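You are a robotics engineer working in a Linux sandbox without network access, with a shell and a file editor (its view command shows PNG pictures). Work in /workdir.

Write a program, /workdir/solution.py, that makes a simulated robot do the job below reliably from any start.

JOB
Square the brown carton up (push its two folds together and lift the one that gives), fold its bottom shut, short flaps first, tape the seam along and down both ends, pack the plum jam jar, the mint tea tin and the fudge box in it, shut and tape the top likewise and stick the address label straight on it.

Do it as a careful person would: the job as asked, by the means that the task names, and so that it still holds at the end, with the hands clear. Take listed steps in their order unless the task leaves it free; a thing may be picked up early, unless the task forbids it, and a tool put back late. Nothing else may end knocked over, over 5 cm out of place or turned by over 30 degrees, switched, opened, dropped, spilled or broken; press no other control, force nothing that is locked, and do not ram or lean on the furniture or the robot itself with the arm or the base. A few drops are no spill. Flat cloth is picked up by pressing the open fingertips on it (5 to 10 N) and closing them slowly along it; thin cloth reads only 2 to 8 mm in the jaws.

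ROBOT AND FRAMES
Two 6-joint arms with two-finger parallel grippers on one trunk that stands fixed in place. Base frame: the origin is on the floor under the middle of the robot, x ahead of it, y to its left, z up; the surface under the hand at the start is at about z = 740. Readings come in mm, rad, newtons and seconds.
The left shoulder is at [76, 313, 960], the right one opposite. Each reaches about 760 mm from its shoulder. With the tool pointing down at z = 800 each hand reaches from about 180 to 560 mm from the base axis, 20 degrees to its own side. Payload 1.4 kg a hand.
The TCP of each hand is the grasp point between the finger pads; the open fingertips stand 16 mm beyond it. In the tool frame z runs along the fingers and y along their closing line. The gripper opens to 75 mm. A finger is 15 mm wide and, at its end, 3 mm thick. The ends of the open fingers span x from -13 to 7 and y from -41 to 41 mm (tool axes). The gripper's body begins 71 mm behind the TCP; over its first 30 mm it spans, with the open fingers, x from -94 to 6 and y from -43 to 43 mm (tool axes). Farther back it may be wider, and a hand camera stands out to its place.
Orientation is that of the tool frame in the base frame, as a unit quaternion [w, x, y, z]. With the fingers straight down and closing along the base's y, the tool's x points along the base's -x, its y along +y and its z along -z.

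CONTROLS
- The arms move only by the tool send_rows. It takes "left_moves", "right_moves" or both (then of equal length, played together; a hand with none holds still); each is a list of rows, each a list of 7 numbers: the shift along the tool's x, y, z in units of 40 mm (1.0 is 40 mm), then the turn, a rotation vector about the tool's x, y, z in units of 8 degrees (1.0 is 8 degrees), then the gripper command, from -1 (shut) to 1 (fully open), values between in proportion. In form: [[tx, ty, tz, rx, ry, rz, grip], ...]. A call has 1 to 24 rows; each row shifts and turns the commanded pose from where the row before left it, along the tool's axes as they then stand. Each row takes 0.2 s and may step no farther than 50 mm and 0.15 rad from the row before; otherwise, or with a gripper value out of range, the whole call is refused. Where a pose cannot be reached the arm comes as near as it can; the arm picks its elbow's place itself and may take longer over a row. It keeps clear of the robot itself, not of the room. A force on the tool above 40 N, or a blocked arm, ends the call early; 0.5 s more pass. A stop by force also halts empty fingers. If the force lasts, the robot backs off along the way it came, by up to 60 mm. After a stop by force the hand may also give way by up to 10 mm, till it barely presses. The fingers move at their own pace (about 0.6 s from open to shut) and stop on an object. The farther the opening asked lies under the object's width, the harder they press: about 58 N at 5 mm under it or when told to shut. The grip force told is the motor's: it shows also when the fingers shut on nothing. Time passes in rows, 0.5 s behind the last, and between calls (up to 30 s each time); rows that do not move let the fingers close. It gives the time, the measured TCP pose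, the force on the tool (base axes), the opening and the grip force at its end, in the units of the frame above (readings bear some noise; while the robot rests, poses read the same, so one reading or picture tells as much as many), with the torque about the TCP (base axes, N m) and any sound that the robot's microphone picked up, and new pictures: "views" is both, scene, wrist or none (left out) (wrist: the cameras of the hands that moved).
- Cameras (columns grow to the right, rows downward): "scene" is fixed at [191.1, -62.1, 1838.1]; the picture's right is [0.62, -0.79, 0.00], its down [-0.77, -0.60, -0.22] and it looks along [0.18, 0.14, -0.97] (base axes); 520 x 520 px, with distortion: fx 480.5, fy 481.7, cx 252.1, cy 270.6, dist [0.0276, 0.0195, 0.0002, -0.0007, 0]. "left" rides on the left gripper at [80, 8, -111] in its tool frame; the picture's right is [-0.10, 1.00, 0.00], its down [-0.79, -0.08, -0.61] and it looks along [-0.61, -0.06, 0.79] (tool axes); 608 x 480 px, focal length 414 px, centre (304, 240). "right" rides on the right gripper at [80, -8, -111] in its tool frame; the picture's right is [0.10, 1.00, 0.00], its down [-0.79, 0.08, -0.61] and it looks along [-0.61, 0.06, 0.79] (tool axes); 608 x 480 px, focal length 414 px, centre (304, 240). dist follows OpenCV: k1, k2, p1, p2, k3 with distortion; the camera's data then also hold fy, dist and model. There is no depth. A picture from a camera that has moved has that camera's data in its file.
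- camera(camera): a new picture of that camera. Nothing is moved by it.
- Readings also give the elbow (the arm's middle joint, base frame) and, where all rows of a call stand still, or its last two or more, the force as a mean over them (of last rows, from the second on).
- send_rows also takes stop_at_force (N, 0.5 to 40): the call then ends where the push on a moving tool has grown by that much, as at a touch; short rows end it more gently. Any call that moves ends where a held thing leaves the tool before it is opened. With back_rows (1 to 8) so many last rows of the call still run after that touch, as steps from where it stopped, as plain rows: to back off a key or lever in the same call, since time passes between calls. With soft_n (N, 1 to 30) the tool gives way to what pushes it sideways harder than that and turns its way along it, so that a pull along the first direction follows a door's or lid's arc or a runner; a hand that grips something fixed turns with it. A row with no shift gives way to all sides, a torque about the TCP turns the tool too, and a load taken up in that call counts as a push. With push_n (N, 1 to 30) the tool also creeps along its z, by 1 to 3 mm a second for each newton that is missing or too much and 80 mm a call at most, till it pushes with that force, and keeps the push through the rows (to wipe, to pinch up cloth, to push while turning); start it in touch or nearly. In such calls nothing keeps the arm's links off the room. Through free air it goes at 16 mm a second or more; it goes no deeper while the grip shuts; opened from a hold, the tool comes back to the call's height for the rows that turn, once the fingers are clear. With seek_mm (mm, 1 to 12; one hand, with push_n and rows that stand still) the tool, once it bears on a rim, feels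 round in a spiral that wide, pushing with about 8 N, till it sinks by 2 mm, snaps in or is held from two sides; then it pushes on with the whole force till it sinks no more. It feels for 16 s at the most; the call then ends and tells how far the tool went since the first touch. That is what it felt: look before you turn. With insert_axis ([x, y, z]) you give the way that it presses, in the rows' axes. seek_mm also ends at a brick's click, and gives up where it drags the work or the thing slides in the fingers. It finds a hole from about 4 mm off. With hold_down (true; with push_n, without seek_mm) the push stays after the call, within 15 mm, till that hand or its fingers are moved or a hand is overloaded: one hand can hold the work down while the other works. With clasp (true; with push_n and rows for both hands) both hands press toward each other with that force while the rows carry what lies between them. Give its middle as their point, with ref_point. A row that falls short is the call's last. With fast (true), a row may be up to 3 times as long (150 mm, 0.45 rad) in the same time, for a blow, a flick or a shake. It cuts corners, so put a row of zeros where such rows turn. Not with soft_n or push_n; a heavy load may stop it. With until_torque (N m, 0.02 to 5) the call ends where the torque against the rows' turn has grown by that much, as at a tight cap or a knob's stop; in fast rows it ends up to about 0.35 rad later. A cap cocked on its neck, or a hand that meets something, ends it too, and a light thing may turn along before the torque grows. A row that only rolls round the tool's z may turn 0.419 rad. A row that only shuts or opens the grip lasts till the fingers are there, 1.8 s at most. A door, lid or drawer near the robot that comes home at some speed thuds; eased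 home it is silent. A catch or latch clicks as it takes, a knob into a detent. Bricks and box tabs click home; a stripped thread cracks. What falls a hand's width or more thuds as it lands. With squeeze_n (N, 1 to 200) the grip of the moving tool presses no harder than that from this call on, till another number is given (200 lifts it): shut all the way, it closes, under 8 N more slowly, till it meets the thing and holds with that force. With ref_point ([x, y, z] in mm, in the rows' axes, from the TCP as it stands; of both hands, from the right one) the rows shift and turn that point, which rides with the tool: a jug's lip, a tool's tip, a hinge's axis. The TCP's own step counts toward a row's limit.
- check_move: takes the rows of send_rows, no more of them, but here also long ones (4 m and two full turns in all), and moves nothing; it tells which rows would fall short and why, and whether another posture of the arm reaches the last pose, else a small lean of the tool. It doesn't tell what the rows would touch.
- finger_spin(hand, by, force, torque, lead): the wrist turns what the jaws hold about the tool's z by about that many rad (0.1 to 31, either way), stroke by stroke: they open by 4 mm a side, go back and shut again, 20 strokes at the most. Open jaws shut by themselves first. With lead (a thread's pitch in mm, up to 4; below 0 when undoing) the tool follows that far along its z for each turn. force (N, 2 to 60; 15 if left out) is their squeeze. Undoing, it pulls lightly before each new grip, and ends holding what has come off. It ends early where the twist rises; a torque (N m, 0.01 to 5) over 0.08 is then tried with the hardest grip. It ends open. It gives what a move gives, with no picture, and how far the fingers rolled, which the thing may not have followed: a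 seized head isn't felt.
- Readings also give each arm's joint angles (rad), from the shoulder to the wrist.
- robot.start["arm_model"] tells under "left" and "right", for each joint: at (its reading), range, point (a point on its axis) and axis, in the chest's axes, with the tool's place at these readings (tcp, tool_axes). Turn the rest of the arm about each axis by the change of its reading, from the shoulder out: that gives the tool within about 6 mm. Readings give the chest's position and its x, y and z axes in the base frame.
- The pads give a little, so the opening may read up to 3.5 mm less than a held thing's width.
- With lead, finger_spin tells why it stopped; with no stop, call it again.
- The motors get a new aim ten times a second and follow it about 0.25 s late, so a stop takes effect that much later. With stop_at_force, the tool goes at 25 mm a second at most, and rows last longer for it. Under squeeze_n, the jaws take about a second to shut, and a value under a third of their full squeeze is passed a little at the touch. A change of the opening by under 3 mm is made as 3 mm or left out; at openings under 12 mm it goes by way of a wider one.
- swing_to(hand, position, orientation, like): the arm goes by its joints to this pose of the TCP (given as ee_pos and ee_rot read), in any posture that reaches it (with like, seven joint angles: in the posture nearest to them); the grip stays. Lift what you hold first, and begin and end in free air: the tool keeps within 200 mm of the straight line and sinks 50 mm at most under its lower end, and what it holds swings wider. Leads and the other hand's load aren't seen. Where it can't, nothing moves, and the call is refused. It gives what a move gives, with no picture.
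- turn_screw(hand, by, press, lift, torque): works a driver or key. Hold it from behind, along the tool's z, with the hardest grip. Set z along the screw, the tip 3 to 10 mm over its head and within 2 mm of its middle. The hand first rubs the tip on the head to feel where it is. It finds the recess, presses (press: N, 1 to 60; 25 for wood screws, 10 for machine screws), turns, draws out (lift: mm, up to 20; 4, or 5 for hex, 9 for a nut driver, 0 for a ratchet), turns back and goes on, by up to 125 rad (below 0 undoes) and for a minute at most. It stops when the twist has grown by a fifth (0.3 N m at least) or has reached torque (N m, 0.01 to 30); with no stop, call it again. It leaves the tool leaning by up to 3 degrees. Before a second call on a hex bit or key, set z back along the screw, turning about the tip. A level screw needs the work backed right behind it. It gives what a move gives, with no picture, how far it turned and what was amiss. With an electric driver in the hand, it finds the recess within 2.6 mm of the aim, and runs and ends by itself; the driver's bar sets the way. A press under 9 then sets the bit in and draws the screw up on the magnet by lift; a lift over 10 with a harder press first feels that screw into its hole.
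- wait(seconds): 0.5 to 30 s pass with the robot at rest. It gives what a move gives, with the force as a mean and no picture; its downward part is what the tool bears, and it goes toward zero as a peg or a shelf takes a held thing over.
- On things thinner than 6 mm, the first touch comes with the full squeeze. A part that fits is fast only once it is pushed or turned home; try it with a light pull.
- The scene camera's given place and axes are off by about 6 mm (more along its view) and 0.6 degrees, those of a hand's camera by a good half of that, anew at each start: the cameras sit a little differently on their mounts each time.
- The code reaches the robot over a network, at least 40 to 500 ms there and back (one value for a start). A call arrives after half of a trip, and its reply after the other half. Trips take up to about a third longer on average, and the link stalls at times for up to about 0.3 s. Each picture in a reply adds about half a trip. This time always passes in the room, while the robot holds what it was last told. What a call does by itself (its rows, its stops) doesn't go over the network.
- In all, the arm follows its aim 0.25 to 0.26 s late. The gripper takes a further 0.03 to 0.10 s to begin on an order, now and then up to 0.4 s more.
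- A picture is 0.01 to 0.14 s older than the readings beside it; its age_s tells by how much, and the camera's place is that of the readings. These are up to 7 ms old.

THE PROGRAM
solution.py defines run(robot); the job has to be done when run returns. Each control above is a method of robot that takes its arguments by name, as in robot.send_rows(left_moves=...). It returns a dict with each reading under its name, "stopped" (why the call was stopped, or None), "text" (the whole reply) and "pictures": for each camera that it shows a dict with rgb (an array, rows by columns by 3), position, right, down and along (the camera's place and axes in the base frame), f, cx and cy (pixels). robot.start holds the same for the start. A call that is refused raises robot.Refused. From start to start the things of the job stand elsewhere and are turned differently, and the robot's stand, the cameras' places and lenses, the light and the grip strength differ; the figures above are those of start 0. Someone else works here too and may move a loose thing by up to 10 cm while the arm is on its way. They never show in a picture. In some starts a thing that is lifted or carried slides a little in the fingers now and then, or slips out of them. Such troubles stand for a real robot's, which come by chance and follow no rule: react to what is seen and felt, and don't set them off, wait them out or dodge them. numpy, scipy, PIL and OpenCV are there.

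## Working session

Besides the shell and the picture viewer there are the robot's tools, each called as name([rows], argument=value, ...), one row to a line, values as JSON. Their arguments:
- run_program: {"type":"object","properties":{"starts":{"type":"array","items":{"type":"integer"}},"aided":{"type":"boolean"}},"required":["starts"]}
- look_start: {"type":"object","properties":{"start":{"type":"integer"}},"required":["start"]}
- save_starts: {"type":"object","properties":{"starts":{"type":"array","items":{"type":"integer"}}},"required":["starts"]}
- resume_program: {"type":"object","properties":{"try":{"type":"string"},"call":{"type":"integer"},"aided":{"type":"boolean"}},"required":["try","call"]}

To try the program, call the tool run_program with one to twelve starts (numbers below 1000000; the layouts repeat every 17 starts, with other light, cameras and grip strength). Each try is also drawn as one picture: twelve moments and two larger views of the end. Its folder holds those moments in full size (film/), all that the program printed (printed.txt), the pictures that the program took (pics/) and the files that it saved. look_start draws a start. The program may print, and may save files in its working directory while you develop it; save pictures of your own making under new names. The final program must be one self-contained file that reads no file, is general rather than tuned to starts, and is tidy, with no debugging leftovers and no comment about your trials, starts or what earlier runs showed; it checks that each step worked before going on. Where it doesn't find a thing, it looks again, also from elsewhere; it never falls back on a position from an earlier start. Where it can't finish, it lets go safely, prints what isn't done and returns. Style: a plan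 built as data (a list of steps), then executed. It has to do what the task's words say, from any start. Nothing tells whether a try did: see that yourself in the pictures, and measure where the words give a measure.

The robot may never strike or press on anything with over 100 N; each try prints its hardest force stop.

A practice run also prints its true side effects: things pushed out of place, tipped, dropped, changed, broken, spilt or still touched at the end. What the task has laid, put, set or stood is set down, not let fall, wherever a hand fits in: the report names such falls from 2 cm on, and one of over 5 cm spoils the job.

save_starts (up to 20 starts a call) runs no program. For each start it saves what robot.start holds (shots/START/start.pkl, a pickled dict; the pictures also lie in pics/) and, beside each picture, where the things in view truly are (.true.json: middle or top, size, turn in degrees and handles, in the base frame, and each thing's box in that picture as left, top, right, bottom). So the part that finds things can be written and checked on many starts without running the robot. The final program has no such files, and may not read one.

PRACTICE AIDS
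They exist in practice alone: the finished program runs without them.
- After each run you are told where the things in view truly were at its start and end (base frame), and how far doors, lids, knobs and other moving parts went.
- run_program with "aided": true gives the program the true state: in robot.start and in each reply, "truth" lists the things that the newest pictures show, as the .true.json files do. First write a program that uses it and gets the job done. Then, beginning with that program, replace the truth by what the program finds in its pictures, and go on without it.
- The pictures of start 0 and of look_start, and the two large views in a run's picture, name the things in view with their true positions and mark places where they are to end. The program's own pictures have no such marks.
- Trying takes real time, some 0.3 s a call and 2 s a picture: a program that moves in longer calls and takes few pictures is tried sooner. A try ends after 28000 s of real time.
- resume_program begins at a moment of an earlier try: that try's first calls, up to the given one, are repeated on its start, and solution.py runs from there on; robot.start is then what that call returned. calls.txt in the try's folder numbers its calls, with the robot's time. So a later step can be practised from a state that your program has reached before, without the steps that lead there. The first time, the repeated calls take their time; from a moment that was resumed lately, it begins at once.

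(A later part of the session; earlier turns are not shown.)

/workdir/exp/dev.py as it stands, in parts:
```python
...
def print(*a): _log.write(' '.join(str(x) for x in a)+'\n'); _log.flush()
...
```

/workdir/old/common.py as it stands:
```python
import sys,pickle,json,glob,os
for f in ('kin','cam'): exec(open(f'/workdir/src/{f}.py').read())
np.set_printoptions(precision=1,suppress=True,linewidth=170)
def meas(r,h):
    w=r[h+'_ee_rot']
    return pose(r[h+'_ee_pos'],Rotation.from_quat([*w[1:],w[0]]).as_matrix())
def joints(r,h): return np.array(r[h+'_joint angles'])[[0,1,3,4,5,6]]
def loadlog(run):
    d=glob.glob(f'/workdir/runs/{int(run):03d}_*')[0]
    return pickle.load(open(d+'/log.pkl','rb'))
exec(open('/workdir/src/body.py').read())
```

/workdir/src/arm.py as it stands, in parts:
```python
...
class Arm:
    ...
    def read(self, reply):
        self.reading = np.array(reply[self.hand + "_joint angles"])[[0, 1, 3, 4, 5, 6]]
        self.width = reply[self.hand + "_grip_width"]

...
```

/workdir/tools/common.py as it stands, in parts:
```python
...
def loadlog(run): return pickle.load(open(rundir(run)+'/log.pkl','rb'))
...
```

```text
truly, at the start (base frame, mm): brown carton middle [466.0, 23.0, 742.0], turned -114.0 degrees; plum jam jar middle [590.0, 258.0, 778.0], turned 178.0 degrees; brown carton inside top [426.0, 41.0, 818.0], turned -114.0 degrees; mint tea tin middle [485.0, 262.0, 779.0], turned 178.0 degrees; fudge box middle [538.0, 345.0, 764.0], turned -180.0 degrees; address label middle [534.0, -308.0, 815.0], turned -95.0 degrees; brown carton back bottom flap middle [324.0, -78.0, 751.0], turned to 0.0 degrees (shut 90.0, open 0.0); brown carton back wall middle [405.0, -114.0, 751.0], turned to 178.0 degrees (shut 90.0, open 0.0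); brown carton front bottom flap middle [385.0, 59.0, 742.0], turned to 0.0 degrees (shut 90.0, open 0.0); brown carton left bottom flap middle [403.0, 90.0, 748.0], turned to 0.0 degrees (shut 90.0, open 0.0); brown carton back top flap middle [486.0, -150.0, 751.0], turned to 0.0 degrees (shut 90.0, open 0.0); brown carton left wall middle [481.0, 55.0, 748.0], turned to 2.0 degrees (shut 90.0, open 0.0); brown carton front top flap middle [547.0, -14.0, 742.0], turned to 0.0 degrees (shut 90.0, open 0.0); brown carton left top flap middle [558.0, 20.0, 748.0], turned to 0.0 degrees (shut 90.0, open 0.0); label feeder middle [560.0, -310.0, 777.0], turned -95.0 degrees; gift tray middle [536.0, 300.0, 746.0], turned 178.0 degrees
truly, at the end (base frame, mm): brown carton middle [484.0, 66.0, 792.0], turned -17.0 degrees; address label middle [454.0, -38.0, 845.0], turned -107.0 degrees; brown carton left top flap middle [392.0, 13.0, 839.0], turned to 89.9 degrees (shut 90.0, open 0.0); brown carton back top flap middle [451.0, -45.0, 843.0], turned to 90.2 degrees (shut 90.0, open 0.0); brown carton front top flap middle [473.0, 29.0, 843.0], turned to 90.1 degrees (shut 90.0, open 0.0); brown carton left wall middle [355.0, 24.0, 792.0], turned to 89.7 degrees (shut 90.0, open 0.0); brown carton back wall middle [440.0, -82.0, 792.0], turned to 90.3 degrees (shut 90.0, open 0.0); brown carton right top flap middle [533.0, -29.0, 839.0], turned to 89.9 degrees (shut 90.0, open 0.0); brown carton right wall middle [569.0, -40.0, 792.0], turned to 89.7 degrees (shut 90.0, open 0.0); label feeder middle [560.0, -310.0, 777.0], turned -95.0 degrees; gift tray middle [536.0, 300.0, 746.0], turned 178.0 degrees; carton leaflet middle [748.0, -185.0, 873.0], turned -89.0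 degrees
truly, parts that move: brown carton back bottom flap turns from 90 (shut) to 0 (open) degrees: 0 at the start, -4.8 to 90.3 on the way, 90 at the end; brown carton back wall turns from 90 (shut) to 0 (open) degrees: 178 at the start, 45 to 178 on the way, 90.3 at the end; brown carton front bottom flap turns from 90 (shut) to 0 (open) degrees: 0 at the start, 0 to 90 on the way, 90 at the end; brown carton left bottom flap turns from 90 (shut) to 0 (open) degrees: 0 at the start, 0 to 106 on the way, 89.7 at the end; brown carton back top flap turns from 90 (shut) to 0 (open) degrees: 0 at the start, -1 to 90.3 on the way, 90.2 at the end; brown carton left wall turns from 90 (shut) to 0 (open) degrees: 2 at the start, 2 to 135 on the way, 89.7 at the end; brown carton front top flap turns from 90 (shut) to 0 (open) degrees: 0 at the start, -3.9 to 90.3 on the way, 90.1 at the end; brown carton left top flap turns from 90 (shut) to 0 (open) degrees: 0 at the start, 0 to 159.4 on the way, 89.9 at the end

start 158: the program ran to its end; ended at 1641 s after 727 calls; force stops 0; side effects: none; picture: runs/098_start158/film.png
truly, at the start (base frame, mm): brown carton middle [455.0, 100.0, 742.0], turned -90.0 degrees; plum jam jar middle [629.0, 470.0, 778.0], turned -42.0 degrees; brown carton inside top [410.0, 100.0, 818.0], turned -90.0 degrees; mint tea tin middle [707.0, 399.0, 779.0], turned -42.0 degrees; fudge box middle [613.0, 370.0, 764.0], turned -40.0 degrees; address label middle [524.0, -255.0, 815.0], turned -90.0 degrees; brown carton back bottom flap middle [366.0, -50.0, 751.0], turned to 0.0 degrees (shut 90.0, open 0.0); brown carton front bottom flap middle [366.0, 100.0, 742.0], turned to 0.0 degrees (shut 90.0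, open 0.0); brown carton back wall middle [455.0, -50.0, 751.0], turned to 178.0 degrees (shut 90.0, open 0.0); brown carton left bottom flap middle [370.0, 135.0, 748.0], turned to 0.0 degrees (shut 90.0, open 0.0); brown carton left wall middle [455.0, 135.0, 748.0], turned to 2.0 degrees (shut 90.0, open 0.0); brown carton back top flap middle [544.0, -50.0, 751.0], turned to 0.0 degrees (shut 90.0, open 0.0); brown carton front top flap middle [544.0, 100.0, 742.0], turned to 0.0 degrees (shut 90.0, open 0.0); brown carton left top flap middle [540.0, 135.0, 748.0], turned to 0.0 degrees (shut 90.0, open 0.0); label feeder middle [550.0, -255.0, 777.0], turned -90.0 degrees
truly, at the end (base frame, mm): brown carton middle [480.0, 134.0, 792.0], turned -11.0 degrees; address label middle [466.0, 29.0, 845.0], turned -102.0 degrees; brown carton left top flap middle [395.0, 73.0, 839.0], turned to 90.0 degrees (shut 90.0, open 0.0); brown carton back top flap middle [461.0, 20.0, 843.0], turned to 90.2 degrees (shut 90.0, open 0.0); brown carton front top flap middle [473.0, 96.0, 843.0], turned to 90.3 degrees (shut 90.0, open 0.0); brown carton left wall middle [357.0, 80.0, 792.0], turned to 88.5 degrees (shut 90.0, open 0.0); brown carton back wall middle [454.0, -18.0, 792.0], turned to 91.5 degrees (shut 90.0, open 0.0); brown carton right top flap middle [539.0, 43.0, 839.0], turned to 89.9 degrees (shut 90.0, open 0.0); label feeder middle [550.0, -255.0, 777.0], turned -90.0 degrees; brown carton right wall middle [577.0, 36.0, 792.0], turned to 88.5 degrees (shut 90.0, open 0.0); blue tape gun middle [490.0, -408.0, 769.0], turned 0.0 degrees
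truly, parts that move: brown carton back bottom flap turns from 90 (shut) to 0 (open) degrees: 0 at the start, -4.9 to 90.3 on the way, 90 at the end; brown carton front bottom flap turns from 90 (shut) to 0 (open) degrees: 0 at the start, 0 to 90.3 on the way, 90 at the end; brown carton back wall turns from 90 (shut) to 0 (open) degrees: 178 at the start, 45 to 178 on the way, 91.5 at the end; brown carton left bottom flap turns from 90 (shut) to 0 (open) degrees: 0 at the start, 0 to 103.3 on the way, 89.7 at the end; brown carton left wall turns from 90 (shut) to 0 (open) degrees: 2 at the start, 2 to 135 on the way, 88.5 at the end; brown carton back top flap turns from 90 (shut) to 0 (open) degrees: 0 at the start, -0.1 to 90.3 on the way, 90.2 at the end; brown carton front top flap turns from 90 (shut) to 0 (open) degrees: 0 at the start, 0 to 90.3 on the way, 90.3 at the end; brown carton left top flap turns from 90 (shut) to 0 (open) degrees: 0 at the start, 0 to 165.4 on the way, 90 at the end

start 159: the program ran to its end; ended at 1540 s after 724 calls; force stops 0; side effects: none; picture: runs/098_start159/film.png
truly, at the start (base frame, mm): brown carton middle [437.0, 173.0, 742.0], turned -96.0 degrees; plum jam jar middle [514.0, 402.0, 778.0], turned 101.0 degrees; brown carton inside top [393.0, 178.0, 818.0], turned -96.0 degrees; mint tea tin middle [494.0, 505.0, 779.0], turned 101.0 degrees; fudge box middle [587.0, 472.0, 764.0], turned 103.0 degrees; address label middle [535.0, -198.0, 815.0], turned -97.0 degrees; brown carton back bottom flap middle [332.0, 34.0, 751.0], turned to 0.0 degrees (shut 90.0, open 0.0); brown carton back wall middle [421.0, 24.0, 751.0], turned to 178.0 degrees (shut 90.0, open 0.0); brown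 carton front bottom flap middle [349.0, 183.0, 742.0], turned to 0.0 degrees (shut 90.0, open 0.0); brown carton left bottom flap middle [357.0, 217.0, 748.0], turned to 0.0 degrees (shut 90.0, open 0.0); brown carton back top flap middle [509.0, 14.0, 751.0], turned to 0.0 degrees (shut 90.0, open 0.0); brown carton left wall middle [441.0, 208.0, 748.0], turned to 2.0 degrees (shut 90.0, open 0.0); brown carton front top flap middle [526.0, 163.0, 742.0], turned to 0.0 degrees (shut 90.0, open 0.0); brown carton left top flap middle [525.0, 199.0, 748.0], turned to 0.0 degrees (shut 90.0, open 0.0); label feeder middle [561.0, -201.0, 777.0], turned -97.0 degrees; gift tray middle [543.0, 463.0, 746.0], turned 101.0 degrees
truly, at the end (base frame, mm): brown carton middle [467.0, 73.0, 792.0], turned -10.0 degrees; address label middle [535.0, -198.0, 815.0], turned -97.0 degrees; blue tape gun middle [461.0, -354.0, 769.0], turned 103.0 degrees; brown carton back top flap middle [447.0, -41.0, 843.0], turned to 90.3 degrees (shut 90.0, open 0.0); brown carton front top flap middle [460.0, 36.0, 843.0], turned to 90.2 degrees (shut 90.0, open 0.0); brown carton left top flap middle [381.0, 11.0, 839.0], turned to 90.0 degrees (shut 90.0, open 0.0); brown carton back wall middle [440.0, -78.0, 792.0], turned to 90.4 degrees (shut 90.0, open 0.0); gift tray middle [543.0, 464.0, 746.0], turned 101.0 degrees; label feeder middle [561.0, -201.0, 777.0], turned -97.0 degrees; brown carton left wall middle [343.0, 17.0, 792.0], turned to 89.6 degrees (shut 90.0, open 0.0)
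truly, parts that move: brown carton back bottom flap turns from 90 (shut) to 0 (open) degrees: 0 at the start, -4.9 to 90.3 on the way, 90 at the end; brown carton back wall turns from 90 (shut) to 0 (open) degrees: 178 at the start, 45 to 178 on the way, 90.4 at the end; brown carton front bottom flap turns from 90 (shut) to 0 (open) degrees: 0 at the start, 0 to 90.3 on the way, 90 at the end; brown carton left bottom flap turns from 90 (shut) to 0 (open) degrees: 0 at the start, 0 to 102.7 on the way, 89.8 at the end; brown carton back top flap turns from 90 (shut) to 0 (open) degrees: 0 at the start, -1.5 to 90.3 on the way, 90.3 at the end; brown carton left wall turns from 90 (shut) to 0 (open) degrees: 2 at the start, 2 to 135 on the way, 89.6 at the end; brown carton front top flap turns from 90 (shut) to 0 (open) degrees: 0 at the start, -1.4 to 90.2 on the way, 90.2 at the end; brown carton left top flap turns from 90 (shut) to 0 (open) degrees: 0 at the start, 0 to 161.6 on the way, 90 at the end

start 160: the program ran to its end; ended at 531 s after 232 calls; force stops 0; side effects: none; picture: runs/098_start160/film.png
truly, at the start (base frame, mm): brown carton middle [521.0, 78.0, 742.0], turned -70.0 degrees; plum jam jar middle [443.0, 323.0, 778.0], turned 57.0 degrees; brown carton inside top [480.0, 63.0, 818.0], turned -70.0 degrees; mint tea tin middle [499.0, 412.0, 779.0], turned 57.0 degrees; fudge box middle [544.0, 324.0, 764.0], turned 59.0 degrees; address label middle [559.0, -257.0, 815.0], turned -98.0 degrees; brown carton front bottom flap middle [438.0, 47.0, 742.0], turned to 0.0 degrees (shut 90.0, open 0.0); brown carton left bottom flap middle [430.0, 82.0, 748.0], turned to 0.0 degrees (shut 90.0, open 0.0);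 brown carton back bottom flap middle [490.0, -93.0, 751.0], turned to 0.0 degrees (shut 90.0, open 0.0); brown carton right bottom flap middle [506.0, -125.0, 744.0], turned to -0.0 degrees (shut 90.0, open 0.0); brown carton left wall middle [509.0, 111.0, 748.0], turned to 2.0 degrees (shut 90.0, open 0.0); brown carton back wall middle [574.0, -62.0, 751.0], turned to 178.0 degrees (shut 90.0, open 0.0); gift tray middle [506.0, 348.0, 746.0], turned 57.0 degrees; label feeder middle [585.0, -260.0, 777.0], turned -98.0 degrees; brown carton left top flap middle [589.0, 141.0, 748.0], turned to 0.0 degrees (shut 90.0, open 0.0); brown carton front top flap middle [605.0, 109.0, 742.0], turned to 0.0 degrees (shut 90.0, open 0.0)
truly, at the end (base frame, mm): brown carton middle [535.0, 75.0, 742.0], turned -93.0 degrees; plum jam jar middle [443.0, 323.0, 778.0], turned 57.0 degrees; brown carton inside top [490.0, 77.0, 819.0], turned -93.0 degrees; mint tea tin middle [499.0, 412.0, 779.0], turned 57.0 degrees; fudge box middle [544.0, 324.0, 764.0], turned 59.0 degrees; address label middle [559.0, -257.0, 815.0], turned -98.0 degrees; gift tray middle [506.0, 348.0, 746.0], turned 57.0 degrees; blue tape gun middle [527.0, -447.0, 769.0], turned -15.0 degrees; label feeder middle [585.0, -260.0, 777.0], turned -98.0 degrees
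truly, parts that move: brown carton front bottom flap turns from 90 (shut) to 0 (open) degrees: 0 at the start, -0.1 to 0 on the way, -0 at the end; brown carton left bottom flap turns from 90 (shut) to 0 (open) degrees: 0 at the start, 0 to 0.2 on the way, 0 at the end; brown carton back bottom flap turns from 90 (shut) to 0 (open) degrees: 0 at the start, 0 to 0 on the way, 0 at the end; brown carton right bottom flap turns from 90 (shut) to 0 (open) degrees: -0 at the start, -0 to -0 on the way, 0 at the end; brown carton left wall turns from 90 (shut) to 0 (open) degrees: 2 at the start, 2 to 2 on the way, 2 at the end; brown carton back wall turns from 90 (shut) to 0 (open) degrees: 178 at the start, 178 to 178 on the way, 178 at the end; brown carton left top flap turns from 90 (shut) to 0 (open) degrees: 0 at the start, 0 to 0 on the way, 0 at the end; brown carton front top flap turns from 90 (shut) to 0 (open) degrees: 0 at the start, 0 to 0 on the way, 0 at the end

start 162: the program ran to its end; ended at 1839 s after 750 calls; force stops 0; side effects: none; picture: runs/098_start162/film.png
truly, at the start (base frame, mm): brown carton middle [355.0, 100.0, 742.0], turned -90.0 degrees; plum jam jar middle [471.0, 364.0, 778.0], turned 102.0 degrees; brown carton inside top [310.0, 100.0, 818.0], turned -90.0 degrees; mint tea tin middle [450.0, 467.0, 779.0], turned 102.0 degrees; fudge box middle [543.0, 435.0, 764.0], turned 104.0 degrees; address label middle [424.0, -255.0, 815.0], turned -90.0 degrees; brown carton back bottom flap middle [266.0, -50.0, 751.0], turned to 0.0 degrees (shut 90.0, open 0.0); brown carton back wall middle [355.0, -50.0, 751.0], turned to 178.0 degrees (shut 90.0, open 0.0); brown carton front bottom flap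 middle [266.0, 100.0, 742.0], turned to 0.0 degrees (shut 90.0, open 0.0); brown carton left bottom flap middle [270.0, 135.0, 748.0], turned to 0.0 degrees (shut 90.0, open 0.0); brown carton left wall middle [355.0, 135.0, 748.0], turned to 2.0 degrees (shut 90.0, open 0.0); brown carton back top flap middle [444.0, -50.0, 751.0], turned to 0.0 degrees (shut 90.0, open 0.0); brown carton front top flap middle [444.0, 100.0, 742.0], turned to 0.0 degrees (shut 90.0, open 0.0); brown carton left top flap middle [440.0, 135.0, 748.0], turned to 0.0 degrees (shut 90.0, open 0.0); label feeder middle [450.0, -255.0, 777.0], turned -90.0 degrees; gift tray middle [499.0, 426.0, 746.0], turned 102.0 degrees
truly, at the end (base frame, mm): brown carton middle [468.0, 149.0, 792.0], turned -16.0 degrees; address label middle [444.0, 48.0, 845.0], turned -107.0 degrees; brown carton left top flap middle [377.0, 97.0, 839.0], turned to 89.9 degrees (shut 90.0, open 0.0); brown carton back top flap middle [438.0, 37.0, 843.0], turned to 90.3 degrees (shut 90.0, open 0.0); brown carton front top flap middle [457.0, 112.0, 843.0], turned to 90.3 degrees (shut 90.0, open 0.0); brown carton left wall middle [340.0, 107.0, 792.0], turned to 88.7 degrees (shut 90.0, open 0.0); brown carton back wall middle [427.0, 1.0, 792.0], turned to 91.3 degrees (shut 90.0, open 0.0); brown carton right top flap middle [518.0, 53.0, 839.0], turned to 89.9 degrees (shut 90.0, open 0.0); brown carton left bottom flap middle [377.0, 97.0, 745.0], turned to 89.7 degrees (shut 90.0, open 0.0); label feeder middle [450.0, -255.0, 777.0], turned -90.0 degrees; brown carton right wall middle [555.0, 43.0, 792.0], turned to 88.7 degrees (shut 90.0, open 0.0); gift tray middle [499.0, 426.0, 746.0], turned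 102.0 degrees; blue tape gun middle [394.0, -408.0, 769.0], turned -1.0 degrees; carton leaflet middle [730.0, -95.0, 873.0], turned -90.0 degrees
truly, parts that move: brown carton back bottom flap turns from 90 (shut) to 0 (open) degrees: 0 at the start, -5.4 to 90.3 on the way, 90 at the end; brown carton back wall turns from 90 (shut) to 0 (open) degrees: 178 at the start, 45 to 178 on the way, 91.3 at the end; brown carton front bottom flap turns from 90 (shut) to 0 (open) degrees: 0 at the start, 0 to 90.3 on the way, 90 at the end; brown carton left bottom flap turns from 90 (shut) to 0 (open) degrees: 0 at the start, 0 to 105.6 on the way, 89.7 at the end; brown carton left wall turns from 90 (shut) to 0 (open) degrees: 2 at the start, 2 to 135 on the way, 88.7 at the end; brown carton back top flap turns from 90 (shut) to 0 (open) degrees: 0 at the start, -2.7 to 90.3 on the way, 90.3 at the end; brown carton front top flap turns from 90 (shut) to 0 (open) degrees: 0 at the start, -1.5 to 90.3 on the way, 90.3 at the end; brown carton left top flap turns from 90 (shut) to 0 (open) degrees: 0 at the start, 0 to 163.8 on the way, 89.9 at the end

start 165: the program ran to its end; ended at 433 s after 172 calls; force stops 0; side effects: none; picture: runs/098_start165/film.png
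truly, at the start (base frame, mm): brown carton middle [477.0, 86.0, 742.0], turned -82.0 degrees; plum jam jar middle [600.0, 461.0, 778.0], turned -44.0 degrees; brown carton inside top [433.0, 80.0, 818.0], turned -82.0 degrees; mint tea tin middle [676.0, 388.0, 779.0], turned -44.0 degrees; fudge box middle [581.0, 362.0, 764.0], turned -42.0 degrees; address label middle [524.0, -250.0, 815.0], turned -97.0 degrees; brown carton back bottom flap middle [409.0, -75.0, 751.0], turned to 0.0 degrees (shut 90.0, open 0.0); brown carton front bottom flap middle [389.0, 74.0, 742.0], turned to 0.0 degrees (shut 90.0, open 0.0); brown carton left bottom flap middle [388.0, 109.0, 748.0], turned to 0.0 degrees (shut 90.0, open 0.0); brown carton back wall middle [497.0, -63.0, 751.0], turned to 178.0 degrees (shut 90.0, open 0.0); brown carton left wall middle [472.0, 121.0, 748.0], turned to 2.0 degrees (shut 90.0, open 0.0); brown carton back top flap middle [585.0, -51.0, 751.0], turned to 0.0 degrees (shut 90.0, open 0.0); brown carton front top flap middle [565.0, 98.0, 742.0], turned to 0.0 degrees (shut 90.0, open 0.0); brown carton left top flap middle [557.0, 132.0, 748.0], turned to 0.0 degrees (shut 90.0, open 0.0); label feeder middle [550.0, -254.0, 777.0], turned -97.0 degrees
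truly, at the end (base frame, mm): plum jam jar middle [600.0, 461.0, 778.0], turned -44.0 degrees; brown carton inside top [433.0, 80.0, 818.0], turned -82.0 degrees; mint tea tin middle [676.0, 388.0, 779.0], turned -44.0 degrees; fudge box middle [581.0, 362.0, 764.0], turned -42.0 degrees; address label middle [524.0, -250.0, 815.0], turned -97.0 degrees; blue tape gun middle [494.0, -422.0, 769.0], turned 2.0 degrees; label feeder middle [550.0, -254.0, 777.0], turned -97.0 degrees; brown carton left bottom flap middle [388.0, 109.0, 748.0], turned to 0.0 degrees (shut 90.0, open 0.0); brown carton left wall middle [472.0, 121.0, 748.0], turned to 2.0 degrees (shut 90.0, open 0.0); brown carton back bottom flap middle [409.0, -75.0, 751.0], turned to 0.0 degrees (shut 90.0, open 0.0); brown carton front bottom flap middle [389.0, 74.0, 742.0], turned to 0.0 degrees (shut 90.0, open 0.0)
truly, parts that move: brown carton back bottom flap turns from 90 (shut) to 0 (open) degrees: 0 at the start, 0 to 0 on the way, 0 at the end; brown carton front bottom flap turns from 90 (shut) to 0 (open) degrees: 0 at the start, 0 to 0 on the way, 0 at the end; brown carton left bottom flap turns from 90 (shut) to 0 (open) degrees: 0 at the start, 0 to 0 on the way, 0 at the end; brown carton back wall turns from 90 (shut) to 0 (open) degrees: 178 at the start, 178 to 178 on the way, 178 at the end; brown carton left wall turns from 90 (shut) to 0 (open) degrees: 2 at the start, 2 to 2 on the way, 2 at the end; brown carton back top flap turns from 90 (shut) to 0 (open) degrees: 0 at the start, 0 to 0 on the way, 0 at the end; brown carton front top flap turns from 90 (shut) to 0 (open) degrees: 0 at the start, 0 to 0 on the way, 0 at the end; brown carton left top flap turns from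 90 (shut) to 0 (open) degrees: 0 at the start, 0 to 0 on the way, 0 at the end

start 167: the program ran to its end; ended at 290 s after 123 calls; force stops 0; side effects: none; picture: runs/098_start167/film.png
truly, at the start (base frame, mm): brown carton middle [319.0, 164.0, 742.0], turned -99.0 degrees; plum jam jar middle [442.0, 366.0, 778.0], turned 87.0 degrees; brown carton inside top [275.0, 171.0, 818.0], turned -99.0 degrees; mint tea tin middle [449.0, 470.0, 779.0], turned 87.0 degrees; fudge box middle [531.0, 415.0, 764.0], turned 89.0 degrees; address label middle [461.0, -262.0, 815.0], turned -76.0 degrees; brown carton back wall middle [295.0, 16.0, 751.0], turned to 178.0 degrees (shut 90.0, open 0.0); brown carton back bottom flap middle [207.0, 30.0, 751.0], turned to 0.0 degrees (shut 90.0, open 0.0); brown carton back top flap middle [383.0, 2.0, 751.0], turned to 0.0 degrees (shut 90.0, open 0.0); brown carton front bottom flap middle [231.0, 178.0, 742.0], turned to 0.0 degrees (shut 90.0, open 0.0); brown carton left wall middle [324.0, 199.0, 748.0], turned to 2.0 degrees (shut 90.0, open 0.0); gift tray middle [486.0, 418.0, 746.0], turned 87.0 degrees; brown carton left bottom flap middle [240.0, 212.0, 748.0], turned to 0.0 degrees (shut 90.0, open 0.0); brown carton front top flap middle [406.0, 150.0, 742.0], turned to 0.0 degrees (shut 90.0, open 0.0); brown carton left top flap middle [408.0, 185.0, 748.0], turned to 0.0 degrees (shut 90.0, open 0.0); label feeder middle [486.0, -255.0, 777.0], turned -76.0 degrees
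truly, at the end (base frame, mm): brown carton middle [440.0, 127.0, 742.0], turned -96.0 degrees; plum jam jar middle [442.0, 366.0, 778.0], turned 87.0 degrees; brown carton inside top [395.0, 132.0, 818.0], turned -96.0 degrees; mint tea tin middle [449.0, 470.0, 779.0], turned 87.0 degrees; fudge box middle [531.0, 415.0, 764.0], turned 89.0 degrees; address label middle [461.0, -262.0, 815.0], turned -76.0 degrees; brown carton left bottom flap middle [362.0, 196.0, 800.0], turned to 0.1 degrees (shut 90.0, open 0.0); brown carton left wall middle [446.0, 187.0, 800.0], turned to 46.9 degrees (shut 90.0, open 0.0); blue tape gun middle [362.0, -456.0, 769.0], turned -10.0 degrees; brown carton back bottom flap middle [341.0, 35.0, 854.0], turned to 1.5 degrees (shut 90.0, open 0.0); label feeder middle [486.0, -255.0, 777.0], turned -76.0 degrees; gift tray middle [486.0, 418.0, 746.0], turned 87.0 degrees; brown carton left top flap middle [531.0, 178.0, 800.0], turned to 0.2 degrees (shut 90.0, open 0.0); brown carton front bottom flap middle [351.0, 136.0, 742.0], turned to 0.0 degrees (shut 90.0, open 0.0); brown carton back wall middle [429.0, 25.0, 855.0], turned to 133.1 degrees (shut 90.0, open 0.0); brown carton right bottom flap middle [338.0, -26.0, 797.0], turned to -0.7 degrees (shut 90.0, open 0.0)
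truly, parts that move: brown carton back wall turns from 90 (shut) to 0 (open) degrees: 178 at the start, 80.9 to 178 on the way, 133.1 at the end; brown carton back bottom flap turns from 90 (shut) to 0 (open) degrees: 0 at the start, 0 to 4.4 on the way, 1.5 at the end; brown carton back top flap turns from 90 (shut) to 0 (open) degrees: 0 at the start, 0 to 0 on the way, 0 at the end; brown carton front bottom flap turns from 90 (shut) to 0 (open) degrees: 0 at the start, 0 to 1.3 on the way, 0 at the end; brown carton left wall turns from 90 (shut) to 0 (open) degrees: 2 at the start, 2 to 99.2 on the way, 46.9 at the end; brown carton left bottom flap turns from 90 (shut) to 0 (open) degrees: 0 at the start, 0 to 0.1 on the way, 0.1 at the end; brown carton front top flap turns from 90 (shut) to 0 (open) degrees: 0 at the start, 0 to 1 on the way, 1 at the end; brown carton left top flap turns from 90 (shut) to 0 (open) degrees: 0 at the start, 0 to 0.2 on the way, 0.2 at the end

start 168: the program ran to its end; ended at 1582 s after 732 calls; force stops 0; side effects: none; picture: runs/098_start168/film.png
truly, at the start (base frame, mm): brown carton middle [354.0, 110.0, 742.0], turned -110.0 degrees; plum jam jar middle [383.0, 449.0, 778.0], turned -59.0 degrees; brown carton inside top [312.0, 126.0, 818.0], turned -110.0 degrees; mint tea tin middle [438.0, 359.0, 779.0], turned -59.0 degrees; fudge box middle [339.0, 357.0, 764.0], turned -57.0 degrees; address label middle [405.0, -262.0, 815.0], turned -97.0 degrees; brown carton back wall middle [303.0, -31.0, 751.0], turned to 178.0 degrees (shut 90.0, open 0.0); brown carton back bottom flap middle [219.0, 0.0, 751.0], turned to 0.0 degrees (shut 90.0, open 0.0); brown carton back top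 flap middle [386.0, -61.0, 751.0], turned to 0.0 degrees (shut 90.0, open 0.0); brown carton front bottom flap middle [270.0, 141.0, 742.0], turned to 0.0 degrees (shut 90.0, open 0.0); brown carton left wall middle [366.0, 143.0, 748.0], turned to 2.0 degrees (shut 90.0, open 0.0); brown carton left bottom flap middle [286.0, 172.0, 748.0], turned to 0.0 degrees (shut 90.0, open 0.0); brown carton front top flap middle [437.0, 80.0, 742.0], turned to 0.0 degrees (shut 90.0, open 0.0); brown carton left top flap middle [446.0, 114.0, 748.0], turned to 0.0 degrees (shut 90.0, open 0.0); gift tray middle [377.0, 381.0, 746.0], turned -59.0 degrees; label feeder middle [431.0, -265.0, 777.0], turned -97.0 degrees
truly, at the end (base frame, mm): brown carton middle [444.0, 169.0, 792.0], turned -7.0 degrees; address label middle [435.0, 67.0, 845.0], turned -97.0 degrees; brown carton left top flap middle [362.0, 102.0, 839.0], turned to 90.0 degrees (shut 90.0, open 0.0); brown carton back top flap middle [431.0, 54.0, 843.0], turned to 90.3 degrees (shut 90.0, open 0.0); brown carton front top flap middle [439.0, 131.0, 843.0], turned to 90.3 degrees (shut 90.0, open 0.0); brown carton back wall middle [426.0, 17.0, 792.0], turned to 90.3 degrees (shut 90.0, open 0.0); brown carton left wall middle [324.0, 106.0, 792.0], turned to 89.7 degrees (shut 90.0, open 0.0); brown carton right top flap middle [508.0, 84.0, 839.0], turned to 90.0 degrees (shut 90.0, open 0.0); brown carton back bottom flap middle [431.0, 54.0, 742.0], turned to 90.0 degrees (shut 90.0, open 0.0); label feeder middle [431.0, -265.0, 777.0], turned -97.0 degrees; gift tray middle [377.0, 381.0, 746.0], turned -59.0 degrees; brown carton right wall middle [546.0, 79.0, 792.0], turned to 89.7 degrees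 (shut 90.0, open 0.0); carton leaflet middle [709.0, 16.0, 873.0], turned -98.0 degrees; blue tape gun middle [320.0, -418.0, 769.0], turned -10.0 degrees
truly, parts that move: brown carton back wall turns from 90 (shut) to 0 (open) degrees: 178 at the start, 45 to 178 on the way, 90.3 at the end; brown carton back bottom flap turns from 90 (shut) to 0 (open) degrees: 0 at the start, -5.1 to 90.3 on the way, 90 at the end; brown carton back top flap turns from 90 (shut) to 0 (open) degrees: 0 at the start, -3.4 to 90.3 on the way, 90.3 at the end; brown carton front bottom flap turns from 90 (shut) to 0 (open) degrees: 0 at the start, 0 to 90.1 on the way, 90 at the end; brown carton left wall turns from 90 (shut) to 0 (open) degrees: 2 at the start, 2 to 135 on the way, 89.7 at the end; brown carton left bottom flap turns from 90 (shut) to 0 (open) degrees: 0 at the start, 0 to 106 on the way, 89.7 at the end; brown carton front top flap turns from 90 (shut) to 0 (open) degrees: 0 at the start, -1.7 to 90.3 on the way, 90.3 at the end; brown carton left top flap turns from 90 (shut) to 0 (open) degrees: 0 at the start, -1.1 to 162 on the way, 90 at the end

start 169: the program ran to its end; ended at 1648 s after 744 calls; force stops 0; side effects: none; picture: runs/098_start169/film.png
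truly, at the start (base frame, mm): plum jam jar middle [617.0, 356.0, 778.0], turned -118.0 degrees; brown carton inside top [406.0, -4.0, 818.0], turned -93.0 degrees; mint tea tin middle [567.0, 263.0, 779.0], turned -118.0 degrees; fudge box middle [516.0, 348.0, 764.0], turned -116.0 degrees; address label middle [460.0, -367.0, 815.0], turned -88.0 degrees; label feeder middle [486.0, -366.0, 777.0], turned -88.0 degrees; blue tape gun middle [449.0, -531.0, 769.0], turned 4.0 degrees; brown carton right bottom flap middle [357.0, -187.0, 744.0], turned to -0.0 degrees (shut 90.0, open 0.0); brown carton back bottom flap middle [355.0, -152.0, 751.0], turned to 0.0 degrees (shut 90.0, open 0.0); brown carton right wall middle [442.0, -192.0, 744.0], turned to 2.0 degrees (shut 90.0, open 0.0); brown carton back wall middle [443.0, -156.0, 751.0], turned to 178.0 degrees (shut 90.0, open 0.0); gift tray middle [556.0, 326.0, 746.0], turned -118.0 degrees; brown carton back top flap middle [532.0, -160.0, 751.0], turned to 0.0 degrees (shut 90.0, open 0.0)
truly, at the end (base frame, mm): brown carton middle [478.0, 140.0, 792.0], turned -19.0 degrees; address label middle [445.0, 41.0, 845.0], turned -108.0 degrees; brown carton left top flap middle [384.0, 91.0, 839.0], turned to 90.0 degrees (shut 90.0, open 0.0); brown carton back top flap middle [441.0, 31.0, 843.0], turned to 90.3 degrees (shut 90.0, open 0.0); brown carton left wall middle [348.0, 103.0, 792.0], turned to 90.0 degrees (shut 90.0, open 0.0); brown carton front top flap middle [466.0, 104.0, 843.0], turned to 90.3 degrees (shut 90.0, open 0.0); brown carton back wall middle [429.0, -5.0, 792.0], turned to 90.0 degrees (shut 90.0, open 0.0); brown carton right top flap middle [523.0, 44.0, 839.0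], turned to 89.9 degrees (shut 90.0, open 0.0); brown carton back bottom flap middle [441.0, 31.0, 742.0], turned to 90.0 degrees (shut 90.0, open 0.0); brown carton right wall middle [559.0, 32.0, 792.0], turned to 90.0 degrees (shut 90.0, open 0.0); gift tray middle [556.0, 326.0, 746.0], turned -118.0 degrees; label feeder middle [486.0, -366.0, 777.0], turned -88.0 degrees
truly, parts that move: brown carton right bottom flap turns from 90 (shut) to 0 (open) degrees: -0 at the start, -0.7 to 163.8 on the way, 89.7 at the end; brown carton back bottom flap turns from 90 (shut) to 0 (open) degrees: 0 at the start, -4.5 to 90.3 on the way, 90 at the end; brown carton right wall turns from 90 (shut) to 0 (open) degrees: 2 at the start, 2 to 135 on the way, 90 at the end; brown carton back wall turns from 90 (shut) to 0 (open) degrees: 178 at the start, 45 to 178 on the way, 90 at the end; brown carton back top flap turns from 90 (shut) to 0 (open) degrees: 0 at the start, -1.7 to 90.3 on the way, 90.3 at the end; brown carton left bottom flap turns from 90 (shut) to 0 (open) degrees: 0 at the start, 0 to 103.2 on the way, 89.7 at the end; brown carton left wall turns from 90 (shut) to 0 (open) degrees: 2 at the start, 2 to 135 on the way, 90 at the end; brown carton left top flap turns from 90 (shut) to 0 (open) degrees: 0 at the start, 0 to 160.6 on the way, 90 at the end
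```

```bash
cd /workdir; tools/t 98
```

```text
## 153 (L0) DONE
13: the strip did not run in one piece
13: NOTE 326 heard: snap
13: NOTE 353 heard: snap, rip, rip
13: the strip did not run in one piece
13: NOTE 369 heard: snap
13: NOTE 396 heard: snap, rip, rip
13: NOTE 408 heard: rip, snap
13: the strip did not run in one piece
13: NOTE 452 heard: rip, rip, snap
27: NOTE 767 heard: snap
## 154 (L1) DONE
4: the left arm cannot reach
13: NOTE 316 heard: snap
19: NOTE 439 left hand out of reach, approached as far as the arm can: row 1 (row 1: the arm can'
20: NOTE 477 left hand out of reach, approached as far as the arm can: row 1 (row 1: the arm can'
27: NOTE 661 heard: snap
## 155 (L2) DONE
13: NOTE 320 heard: snap
20: the mint tea tin met something on its way into the carton
27: NOTE 668 heard: snap
## 156 (L3) DONE
13: NOTE 311 heard: snap
27: NOTE 655 heard: snap
## 158 (L5) DONE
13: NOTE 318 heard: snap
27: NOTE 651 heard: snap
## 159 (L6) LEFT OFF put the tape gun back no room or reach for the hands
13: NOTE 321 heard: snap
27: NOTE 656 heard: snap
28: STOP 666 5 (right hand): the held thing left the tool; the commanded pose is now the measure
28: the gun slipped out of the fingers
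29: no room or reach for the hands
## 160 (L7) LEFT OFF lift the fold that gives it did not work
## 162 (L9) DONE
3: NOTE 79 right hand out of reach, approached as far as the arm can: row 7 (row 7: the arm woul
3: the arm fell short of its way
3: NOTE 98 right hand out of reach, approached as far as the arm can: row 7 (row 7: the arm woul
3: the arm fell short of its way
5: STOP 173 18 (left hand): the arm was blocked (arm near the other arm); the commanded pose is
5: 18 (left hand): the arm was blocked (arm near the other arm); the commanded pose is now the m
5: STOP 174 3 (left hand): the arm was blocked (arm near the other arm); the commanded pose is 
13: NOTE 359 heard: snap
15: NOTE 387 the right forearm leant on something, up to 5 N
27: NOTE 674 heard: snap
## 165 (L12) LEFT OFF find the things the gun is not to be found
1: the gun is not to be found
## 167 (L14) LEFT OFF set the carton square no room or reach for the left hand
5: no room or reach for the left hand
## 168 (L15) DONE
13: NOTE 318 heard: snap
19: STOP 428 5 (left hand): the held thing left the tool; the commanded pose is now the measured
19: the plum jam jar slipped out of the fingers
19: NOTE 465 left hand out of reach, approached as far as the arm can: row 1 (row 1: the arm can'
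27: NOTE 653 heard: snap
## 169 (L16) DONE
13: NOTE 316 heard: snap
27: NOTE 665 heard: snap, rip, snap, rip, snap, rip, snap
```

```bash
cd /workdir && cat tools/endpic.py; python3 tools/endpic.py 98_153 98_169; cat src/tape.py
```

```text
import sys,glob,cv2,numpy as np
T=[]
for r in sys.argv[1:]:
    n,s=r.split('_'); P=sorted(glob.glob(f'/workdir/runs/{int(n):03d}_start{s}/pics/*t.png'),key=lambda f:int(f.split('/')[-1].split('_')[0]))
    T.append(np.hstack([cv2.imread(f)[0:330,90:520] for f in P[-2:]]))
while len(T)%2: T.append(0*T[0])
cv2.imwrite('/tmp/o.png',np.vstack([np.hstack(T[i:i+2]) for i in range(0,len(T),2)]))

# ---------------------------------------------------------------- taping

# The roller's way: along the seam, over it, the handle's slope, and the push along the seam and upward.
# It goes round the corners through the air, where under pressure the soft arm would throw it off;
# the strip breaks if more than 30 mm round a corner are left out.
UP_FIRST_END = np.array([(-151, -44, 78, 0, 0), (-136, -44, 78, 0, 0), (-128, -43, 78, 6.7, 0), (-128, -14, 78, 6.7, 0.7),
                         (-136, -10, 78, 0.3, 0.5)])
ONTO_TOP = np.array([(-138, 15, 78, 0, 0.5), (-108, 15, 78, 0.7, 0.3), (-106, 11, 78, 1, 0), (-104, 11, 78, 1.2, -6.2),
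                     (-64, 11, 78, 1, -6.2)])
ALONG_TOP = np.array([(5, 11, 60, 0.8, -6), (70, 12, 42, 0.8, -6)])
OFF_TOP = np.array([(86, 12, 34, 0.8, -5), (107, 12, 34, 0.6, -3), (108, 14, 34, 0.5, 0), (135, 16, 34, 0.5, 0),
                    (135, -11, 34, 0, -0.7), (122, -11, 34, 0, -0.7)])
DOWN_LAST_END = np.array([(122, -13, 34, -5.6, -1.2), (122, -46, 34, -5.6, -1.8)])
PRESSED_ROLLER = 10.0
CUT = np.array([(122, -49, 46, -5.6, -1.5), (122, -51, 60, -5.6, -1.5), (125, -51, 60, 0, -0.5), (145, -48, 60, 0, 0)])


def seam_of(carton):
    """The frame on the shut flaps whose x runs along the seam, the way the tape is drawn: towards the robot."""
    T = carton.T @ pose((HALF_DEPTH[0] + BOARD) * Z)
    return T if T[:2, 0] @ (T[:2, 3] - arm_base("right")[:2] * (1, 0.5)) < 0 else T @ turned(rz(180))


def gun_way(job, seam, keys):
    """The right hand's poses for a stretch of the roller's way, and the aims that give its push."""
    poses = gun_at(seam, *keys.T[:3]) @ inv(job.gun_in_hand)
    pushes = keys[:, 3:] @ seam[:3, (0, 2)].T
    return poses, loaded("right", poses, pushes, apply(job.gun_in_hand, ROLLER))


def gun_bulk(job, seam, *stretches):
    poses = np.vstack(gun_way(job, seam, np.vstack(stretches)))
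    return body("right", ik("right", poses), 22, placed(job.gun_in_hand, GUN_BALLS)).reshape(-1, 4)


def plan_hold_shut(job, carton):
    """The left hand's way down onto both long flaps, a fingertip on each."""
    seam = seam_of(carton)
    along, lean, tilt, side = grid(range(30, 81, 10), range(-40, 61, 10), (-8, 0, 8), (0, 180))
    R = seam[:3, :3] @ rx(tilt) @ ry(lean) @ rz(side) @ FINGERS_DOWN
    paths = shifted(touch_at(apply(seam, along[:, None] * X), Z, R)[:, None], np.outer((110, 62, 0), Z))
    cost = abs(tilt) / 16 + np.maximum(give("left", paths[:, 2], Z) - 4, 0) / 3 + along / 150
    return job.best("left", paths, 66, cost, want=25, other=gun_bulk(job, seam, UP_FIRST_END[:3:2], ONTO_TOP[::4]), but=("carton",),
                    push=np.outer((0, 0, 1), -3 * seam[:3, 0] - 13 * Z))


def plan_steadying(job, carton):
    """The left hand's way down onto the taped top, behind the gun."""
    seam = seam_of(carton)
    along, n = grid(range(-80, 21, 20), np.flatnonzero(LEAN <= 60))
    R = ATTITUDES[n.astype(int)]
    paths = shifted(touch_at(apply(seam, along[:, None] * X), Z, R)[:, None], np.outer((45, 0), Z))
    cost = np.maximum(give("left", paths[:, 1], Z) - 5, 0) / 2 + along / 300 + 0.3
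    return job.best("left", paths, 0, cost, want=25, also=[folded(carton, {0: 90, 2: 90}).shapes()] * 2, but=("carton",),
                    other=gun_bulk(job, seam, ALONG_TOP[1:], OFF_TOP[3:4], DOWN_LAST_END[1:], CUT[1:2]), push=np.outer((0, 1), 1.5 * seam[:3, 0] - 13 * Z))


def plan_gun_run(job, carton):
    poses, aims = gun_way(job, seam_of(carton), np.vstack([UP_FIRST_END, ONTO_TOP, ALONG_TOP, OFF_TOP, DOWN_LAST_END, CUT]))
    job.best("right", poses[None], 22, want=25, but=("arm", "carton", "gun"), load=placed(job.gun_in_hand, GUN_BALLS))
    job.best("right", aims[None], 22, but=("arm", *job.things), want=1e-3, load=NOTHING)


def plan_taping(job, carton):
    plan_gun_run(job, carton)
    return plan_hold_shut(job, carton), plan_steadying(job, carton)


def tape_seam(job):
    """Run the gun up one end, along the seam and down the other end, while the left hand holds the carton."""
    seam, job.strip_laid = seam_of(job.carton), False
    start = gun_way(job, seam, UP_FIRST_END)[0][0]
    job.travel("right", shifted(start, -30 * seam[:3, 0]))
    job.ease(right=shifted(start, -12 * seam[:3, 0]))
    job.arms["right"].weigh()
    see_gun_in_hand(job)
    hold, steady = plan_taping(job, job.carton)

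    def roll(keys, higher=0.0):
        job.sounds = []
        job.move(step=7, turn=4, hold=1, right=gun_way(job, shifted(seam, higher * Z), keys)[1])
        return job.sounds[:]

    def brace(T, push):
        job.move(step=6, left=loaded("left", T, push * seam[:3, 0] - 13 * Z))

    job.travel("left", hold[0], 72)
    job.ease(left=hold[1])
    job.move(step=7, hold=1, opening=30, ramp=True, left=loaded("left", hold[2], -12 * Z))
    job.ease(right=gun_way(job, seam, UP_FIRST_END)[0][0])
    held = job.arms["left"].pose
    brace(held, -3)
    sounds = [roll(UP_FIRST_END)]
    brace(held, 0)
    sounds.append(roll(ONTO_TOP))
    job.move(step=10, left=shifted(held, 50 * Z))
    job.expect(folded(job.carton, {0: 90, 2: 90}))
    job.park("left")
    sounds.append(roll(ALONG_TOP))
    higher = np.clip(apply(inv(seam) @ job.arms["right"].pose @ job.gun_in_hand, ROLLER)[2] - PRESSED_ROLLER, -8, 8)
    job.travel("left", steady[0], 0)
    job.move(step=8, left=steady[1])
    brace(steady[1], 1.5)
    sounds.append(roll(np.vstack([OFF_TOP, DOWN_LAST_END[:1]]), higher))
    sounds.append(roll(DOWN_LAST_END[1:], higher))
    roll(CUT, higher)
    job.move(step=10, left=[loaded("left", steady[1], -3 * Z), steady[0]])
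    if any("snap" in heard for heard in sounds) or not all("rip" in sounds[k] for k in (0, 2, 4)):
        raise Failed("the strip did not run in one piece")
    job.strip_laid = True
```

View /tmp/o.png

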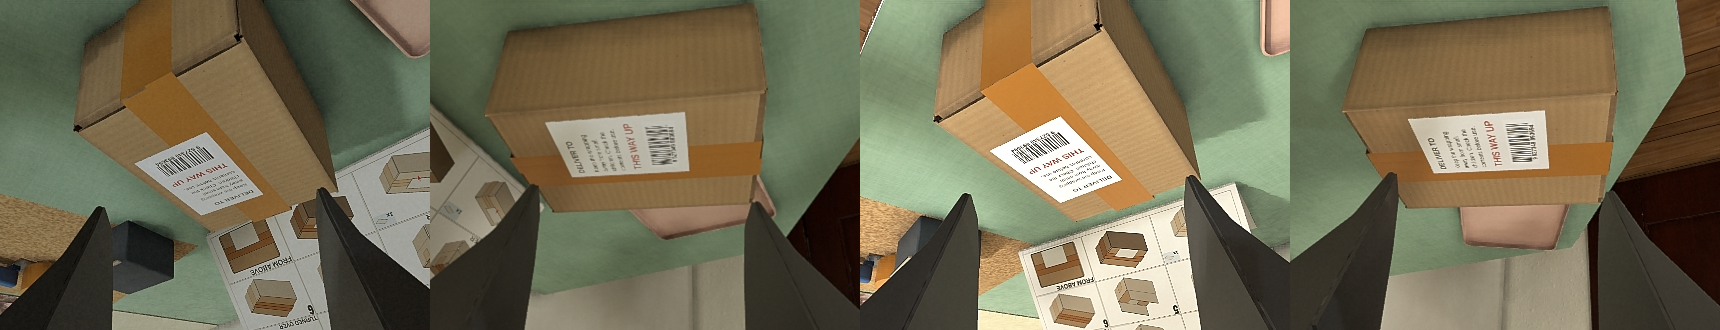

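```bash
cd /workdir && sed -n '/^-- 13/,/^-- 14/p' runs/098_start153/out.txt | cut -c1-130; awk '$1>=300 && $1<=330' runs/098_start153/trace.txt | cut -c1-100; python3 - <<'E'
exec(open('/workdir/tools/common.py').read())
print([(e['n'],e['r']['heard']) for e in loadlog('98_153') if e['r'].get('heard') and e['n']<460])
E
```

```text
-- 13 tape the bottom
     264 see_near gun True [ 332.3 -547.6  -14.3] err [ 5.3 -3.6  0.7]
     266 see_near gun True [ 336.8 -549.   -14.5] err [ 9.8 -5.   0.5]
     gun [0. 0. 0.] err [ 1.3 -1.8 -0.9]
trouble as I tape the bottom: the strip did not run in one piece
  NOTE 326 heard: snap
     330 [434 12 866] y-15 sh88 [90 86 89 98] | err 3 0° sh-1 fl[ 0 -3 0 8]
-- 13 tape the bottom
     gun [ 4.1  3.6 11. ] err [ 2.1 -2.6 -4. ]
  NOTE 353 heard: snap, rip, rip
trouble as I tape the bottom: the strip did not run in one piece
  NOTE 369 heard: snap
     373 [446 10 866] y-15 sh88 [90 86 89 98] | err 3 0° sh-0 fl[ 0 -3 0 8]
-- 13 tape the bottom
     gun [ 6.4  3.6 21.7] err [ 1.5 -4.2 -5. ]
  NOTE 396 heard: snap, rip, rip
  NOTE 408 heard: rip, snap
trouble as I tape the bottom: the strip did not run in one piece
     417 [456 5 866] y-14 sh88 [89 86 90 98] | err 3 0° sh-1 fl[ 0 -3 0 8]
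-- 13 tape the bottom
     gun [ 0.8  2.7 41.2] err [ 2.9 -4.6 -3.5]
  NOTE 452 heard: rip, rip, snap
     460 [458 4 866] y-14 sh88 [90 86 89 98] | err 3 0° sh-1 fl[ 0 -3 0 8]
== mark 14 call 460 t 1104.8 real 1977
-- 14 lay the tape gun down
300 tape_seam:1845 t695 l [352.3 18.6 997. ] F[ 0.4 -0.1 -0.8] w72
301 tape_seam:1845 t696 l [352.8 18.1 985.6] F[ 0.3 -0. -0.8] w72
302 tape_seam:1846 t701 l [343.8 19.5 922.4] F[ 2.9 -0.6 -14.7] w30
303 tape_seam:1847 t702 r [ 580.7 2. 1069.5] F[-0.3 -0.3 0.4] w22
304 tape_seam:1847 t703 r [ 578.2 3.7 1073.8] F[-0.4 -0.4 -0.1] w22
305 tape_seam:1847 t704 r [ 574.1 3.8 1073. ] F[-0.2 -0.2 -0.1] w22
306 brace:1842 t706 l [344.8 19.6 923.6] F[ 2.6 -0.6 -13.2] w30
307 roll:1838 t711 r [ 549.6 6.1 1103.2] F[-7.3 -1.1 -2. ] w22
308 roll:1838 t713 r [ 558.8 4.9 1117.3] F[0.3 1. 0.2] w22
309 brace:1842 t714 l [342.6 19.9 922.7] F[ 0. 0.1 -13. ] w29
310 roll:1838 t720 r [ 495.9 17.8 1127. ] F[-0.2 0.7 -6.4] w22
311 roll:1838 t721 r [ 483.2 20.2 1127.4] F[-0.1 0.7 -6. ] w22
312 tape_seam:1853 t724 l [343.2 20.9 971.1] F[ 0.1 -0.2 0.4] w29
313 travel:707 t728 l [ 306.8 353.2 1083. ] F[ 0.7 -0.2 -1.2] w0
314 roll:1838 t733 r [ 334.5 47. 1110.2] F[-2.1 -1.1 -5.9] w22
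315 roll:1838 t737 r [ 243.8 62.5 1087.3] F[-4.1 -3.3 -5.5] w22
316 travel:707 t740 l [481.7 1.7 967. ] F[0.1 0.2 0.2] w0
317 tape_seam:1859 t742 l [488.2 -0.1 924.5] F[ 0.1 -0.1 -0.4] w0
318 brace:1842 t746 l [485.2 1.3 919.3] F[ -1.5 0.7 -12.4] w0
319 roll:1838 t751 r [ 161.5 79.7 1049.8] F[-1.1 -1.1 -0.5] w22
320 roll:1838 t753 r [ 171.1 79.8 1050.5] F[ 7.1 0.9 -0.8] w22
321 roll:1838 t755 r [ 173.5 83.3 1048.2] F[ 6.7 1.8 -4.4] w22
322 roll:1838 t761 r [ 237.1 72.7 1101.7] F[-0.8 -2.3 -3.5] w22
323 roll:1838 t762 r [ 225.3 68.5 1071.1] F[ 0.7 1.6 -1. ] w22
324 tape_seam:1864 t766 l [490.5 3.3 967.9] F[ 0. -0.5 -0.3] w0
325 travel:707 t769 l [ 309.2 354.9 1087. ] F[ 1.5 -0.4 -2.2] w0
326 travel:707 t774 r [ 282.8 -349. 1086.2] F[ 3.2 0.5 -3.1] w22
329 travel:707 t777 l [ 319.5 163.9 1064.7] F[-0.3 0.5 1.3] w75
[(307, 'rip, rip'), (310, 'rip, rip'), (311, 'rip'), (314, 'rip, rip'), (315, 'rip, rip'), (319, 'rip'), (320, 'rip'), (326, 'snap'), (350, 'rip, rip'), (353, 'snap, rip, rip'), (357, 'rip, rip, rip'), (358, 'rip, rip'), (362, 'rip'), (363, 'rip'), (369, 'snap'), (393, 'rip, rip'), (396, 'snap, rip, rip'), (400, 'rip, rip, rip'), (401, 'rip, rip, rip'), (405, 'rip'), (406, 'rip'), (408, 'rip, snap'), (437, 'rip, rip'), (440, 'rip, rip'), (441, 'rip'), (444, 'rip, rip, rip'), (445, 'rip, rip'), (449, 'rip'), (450, 'rip'), (451, 'rip'), (452, 'rip, rip, snap')]
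```

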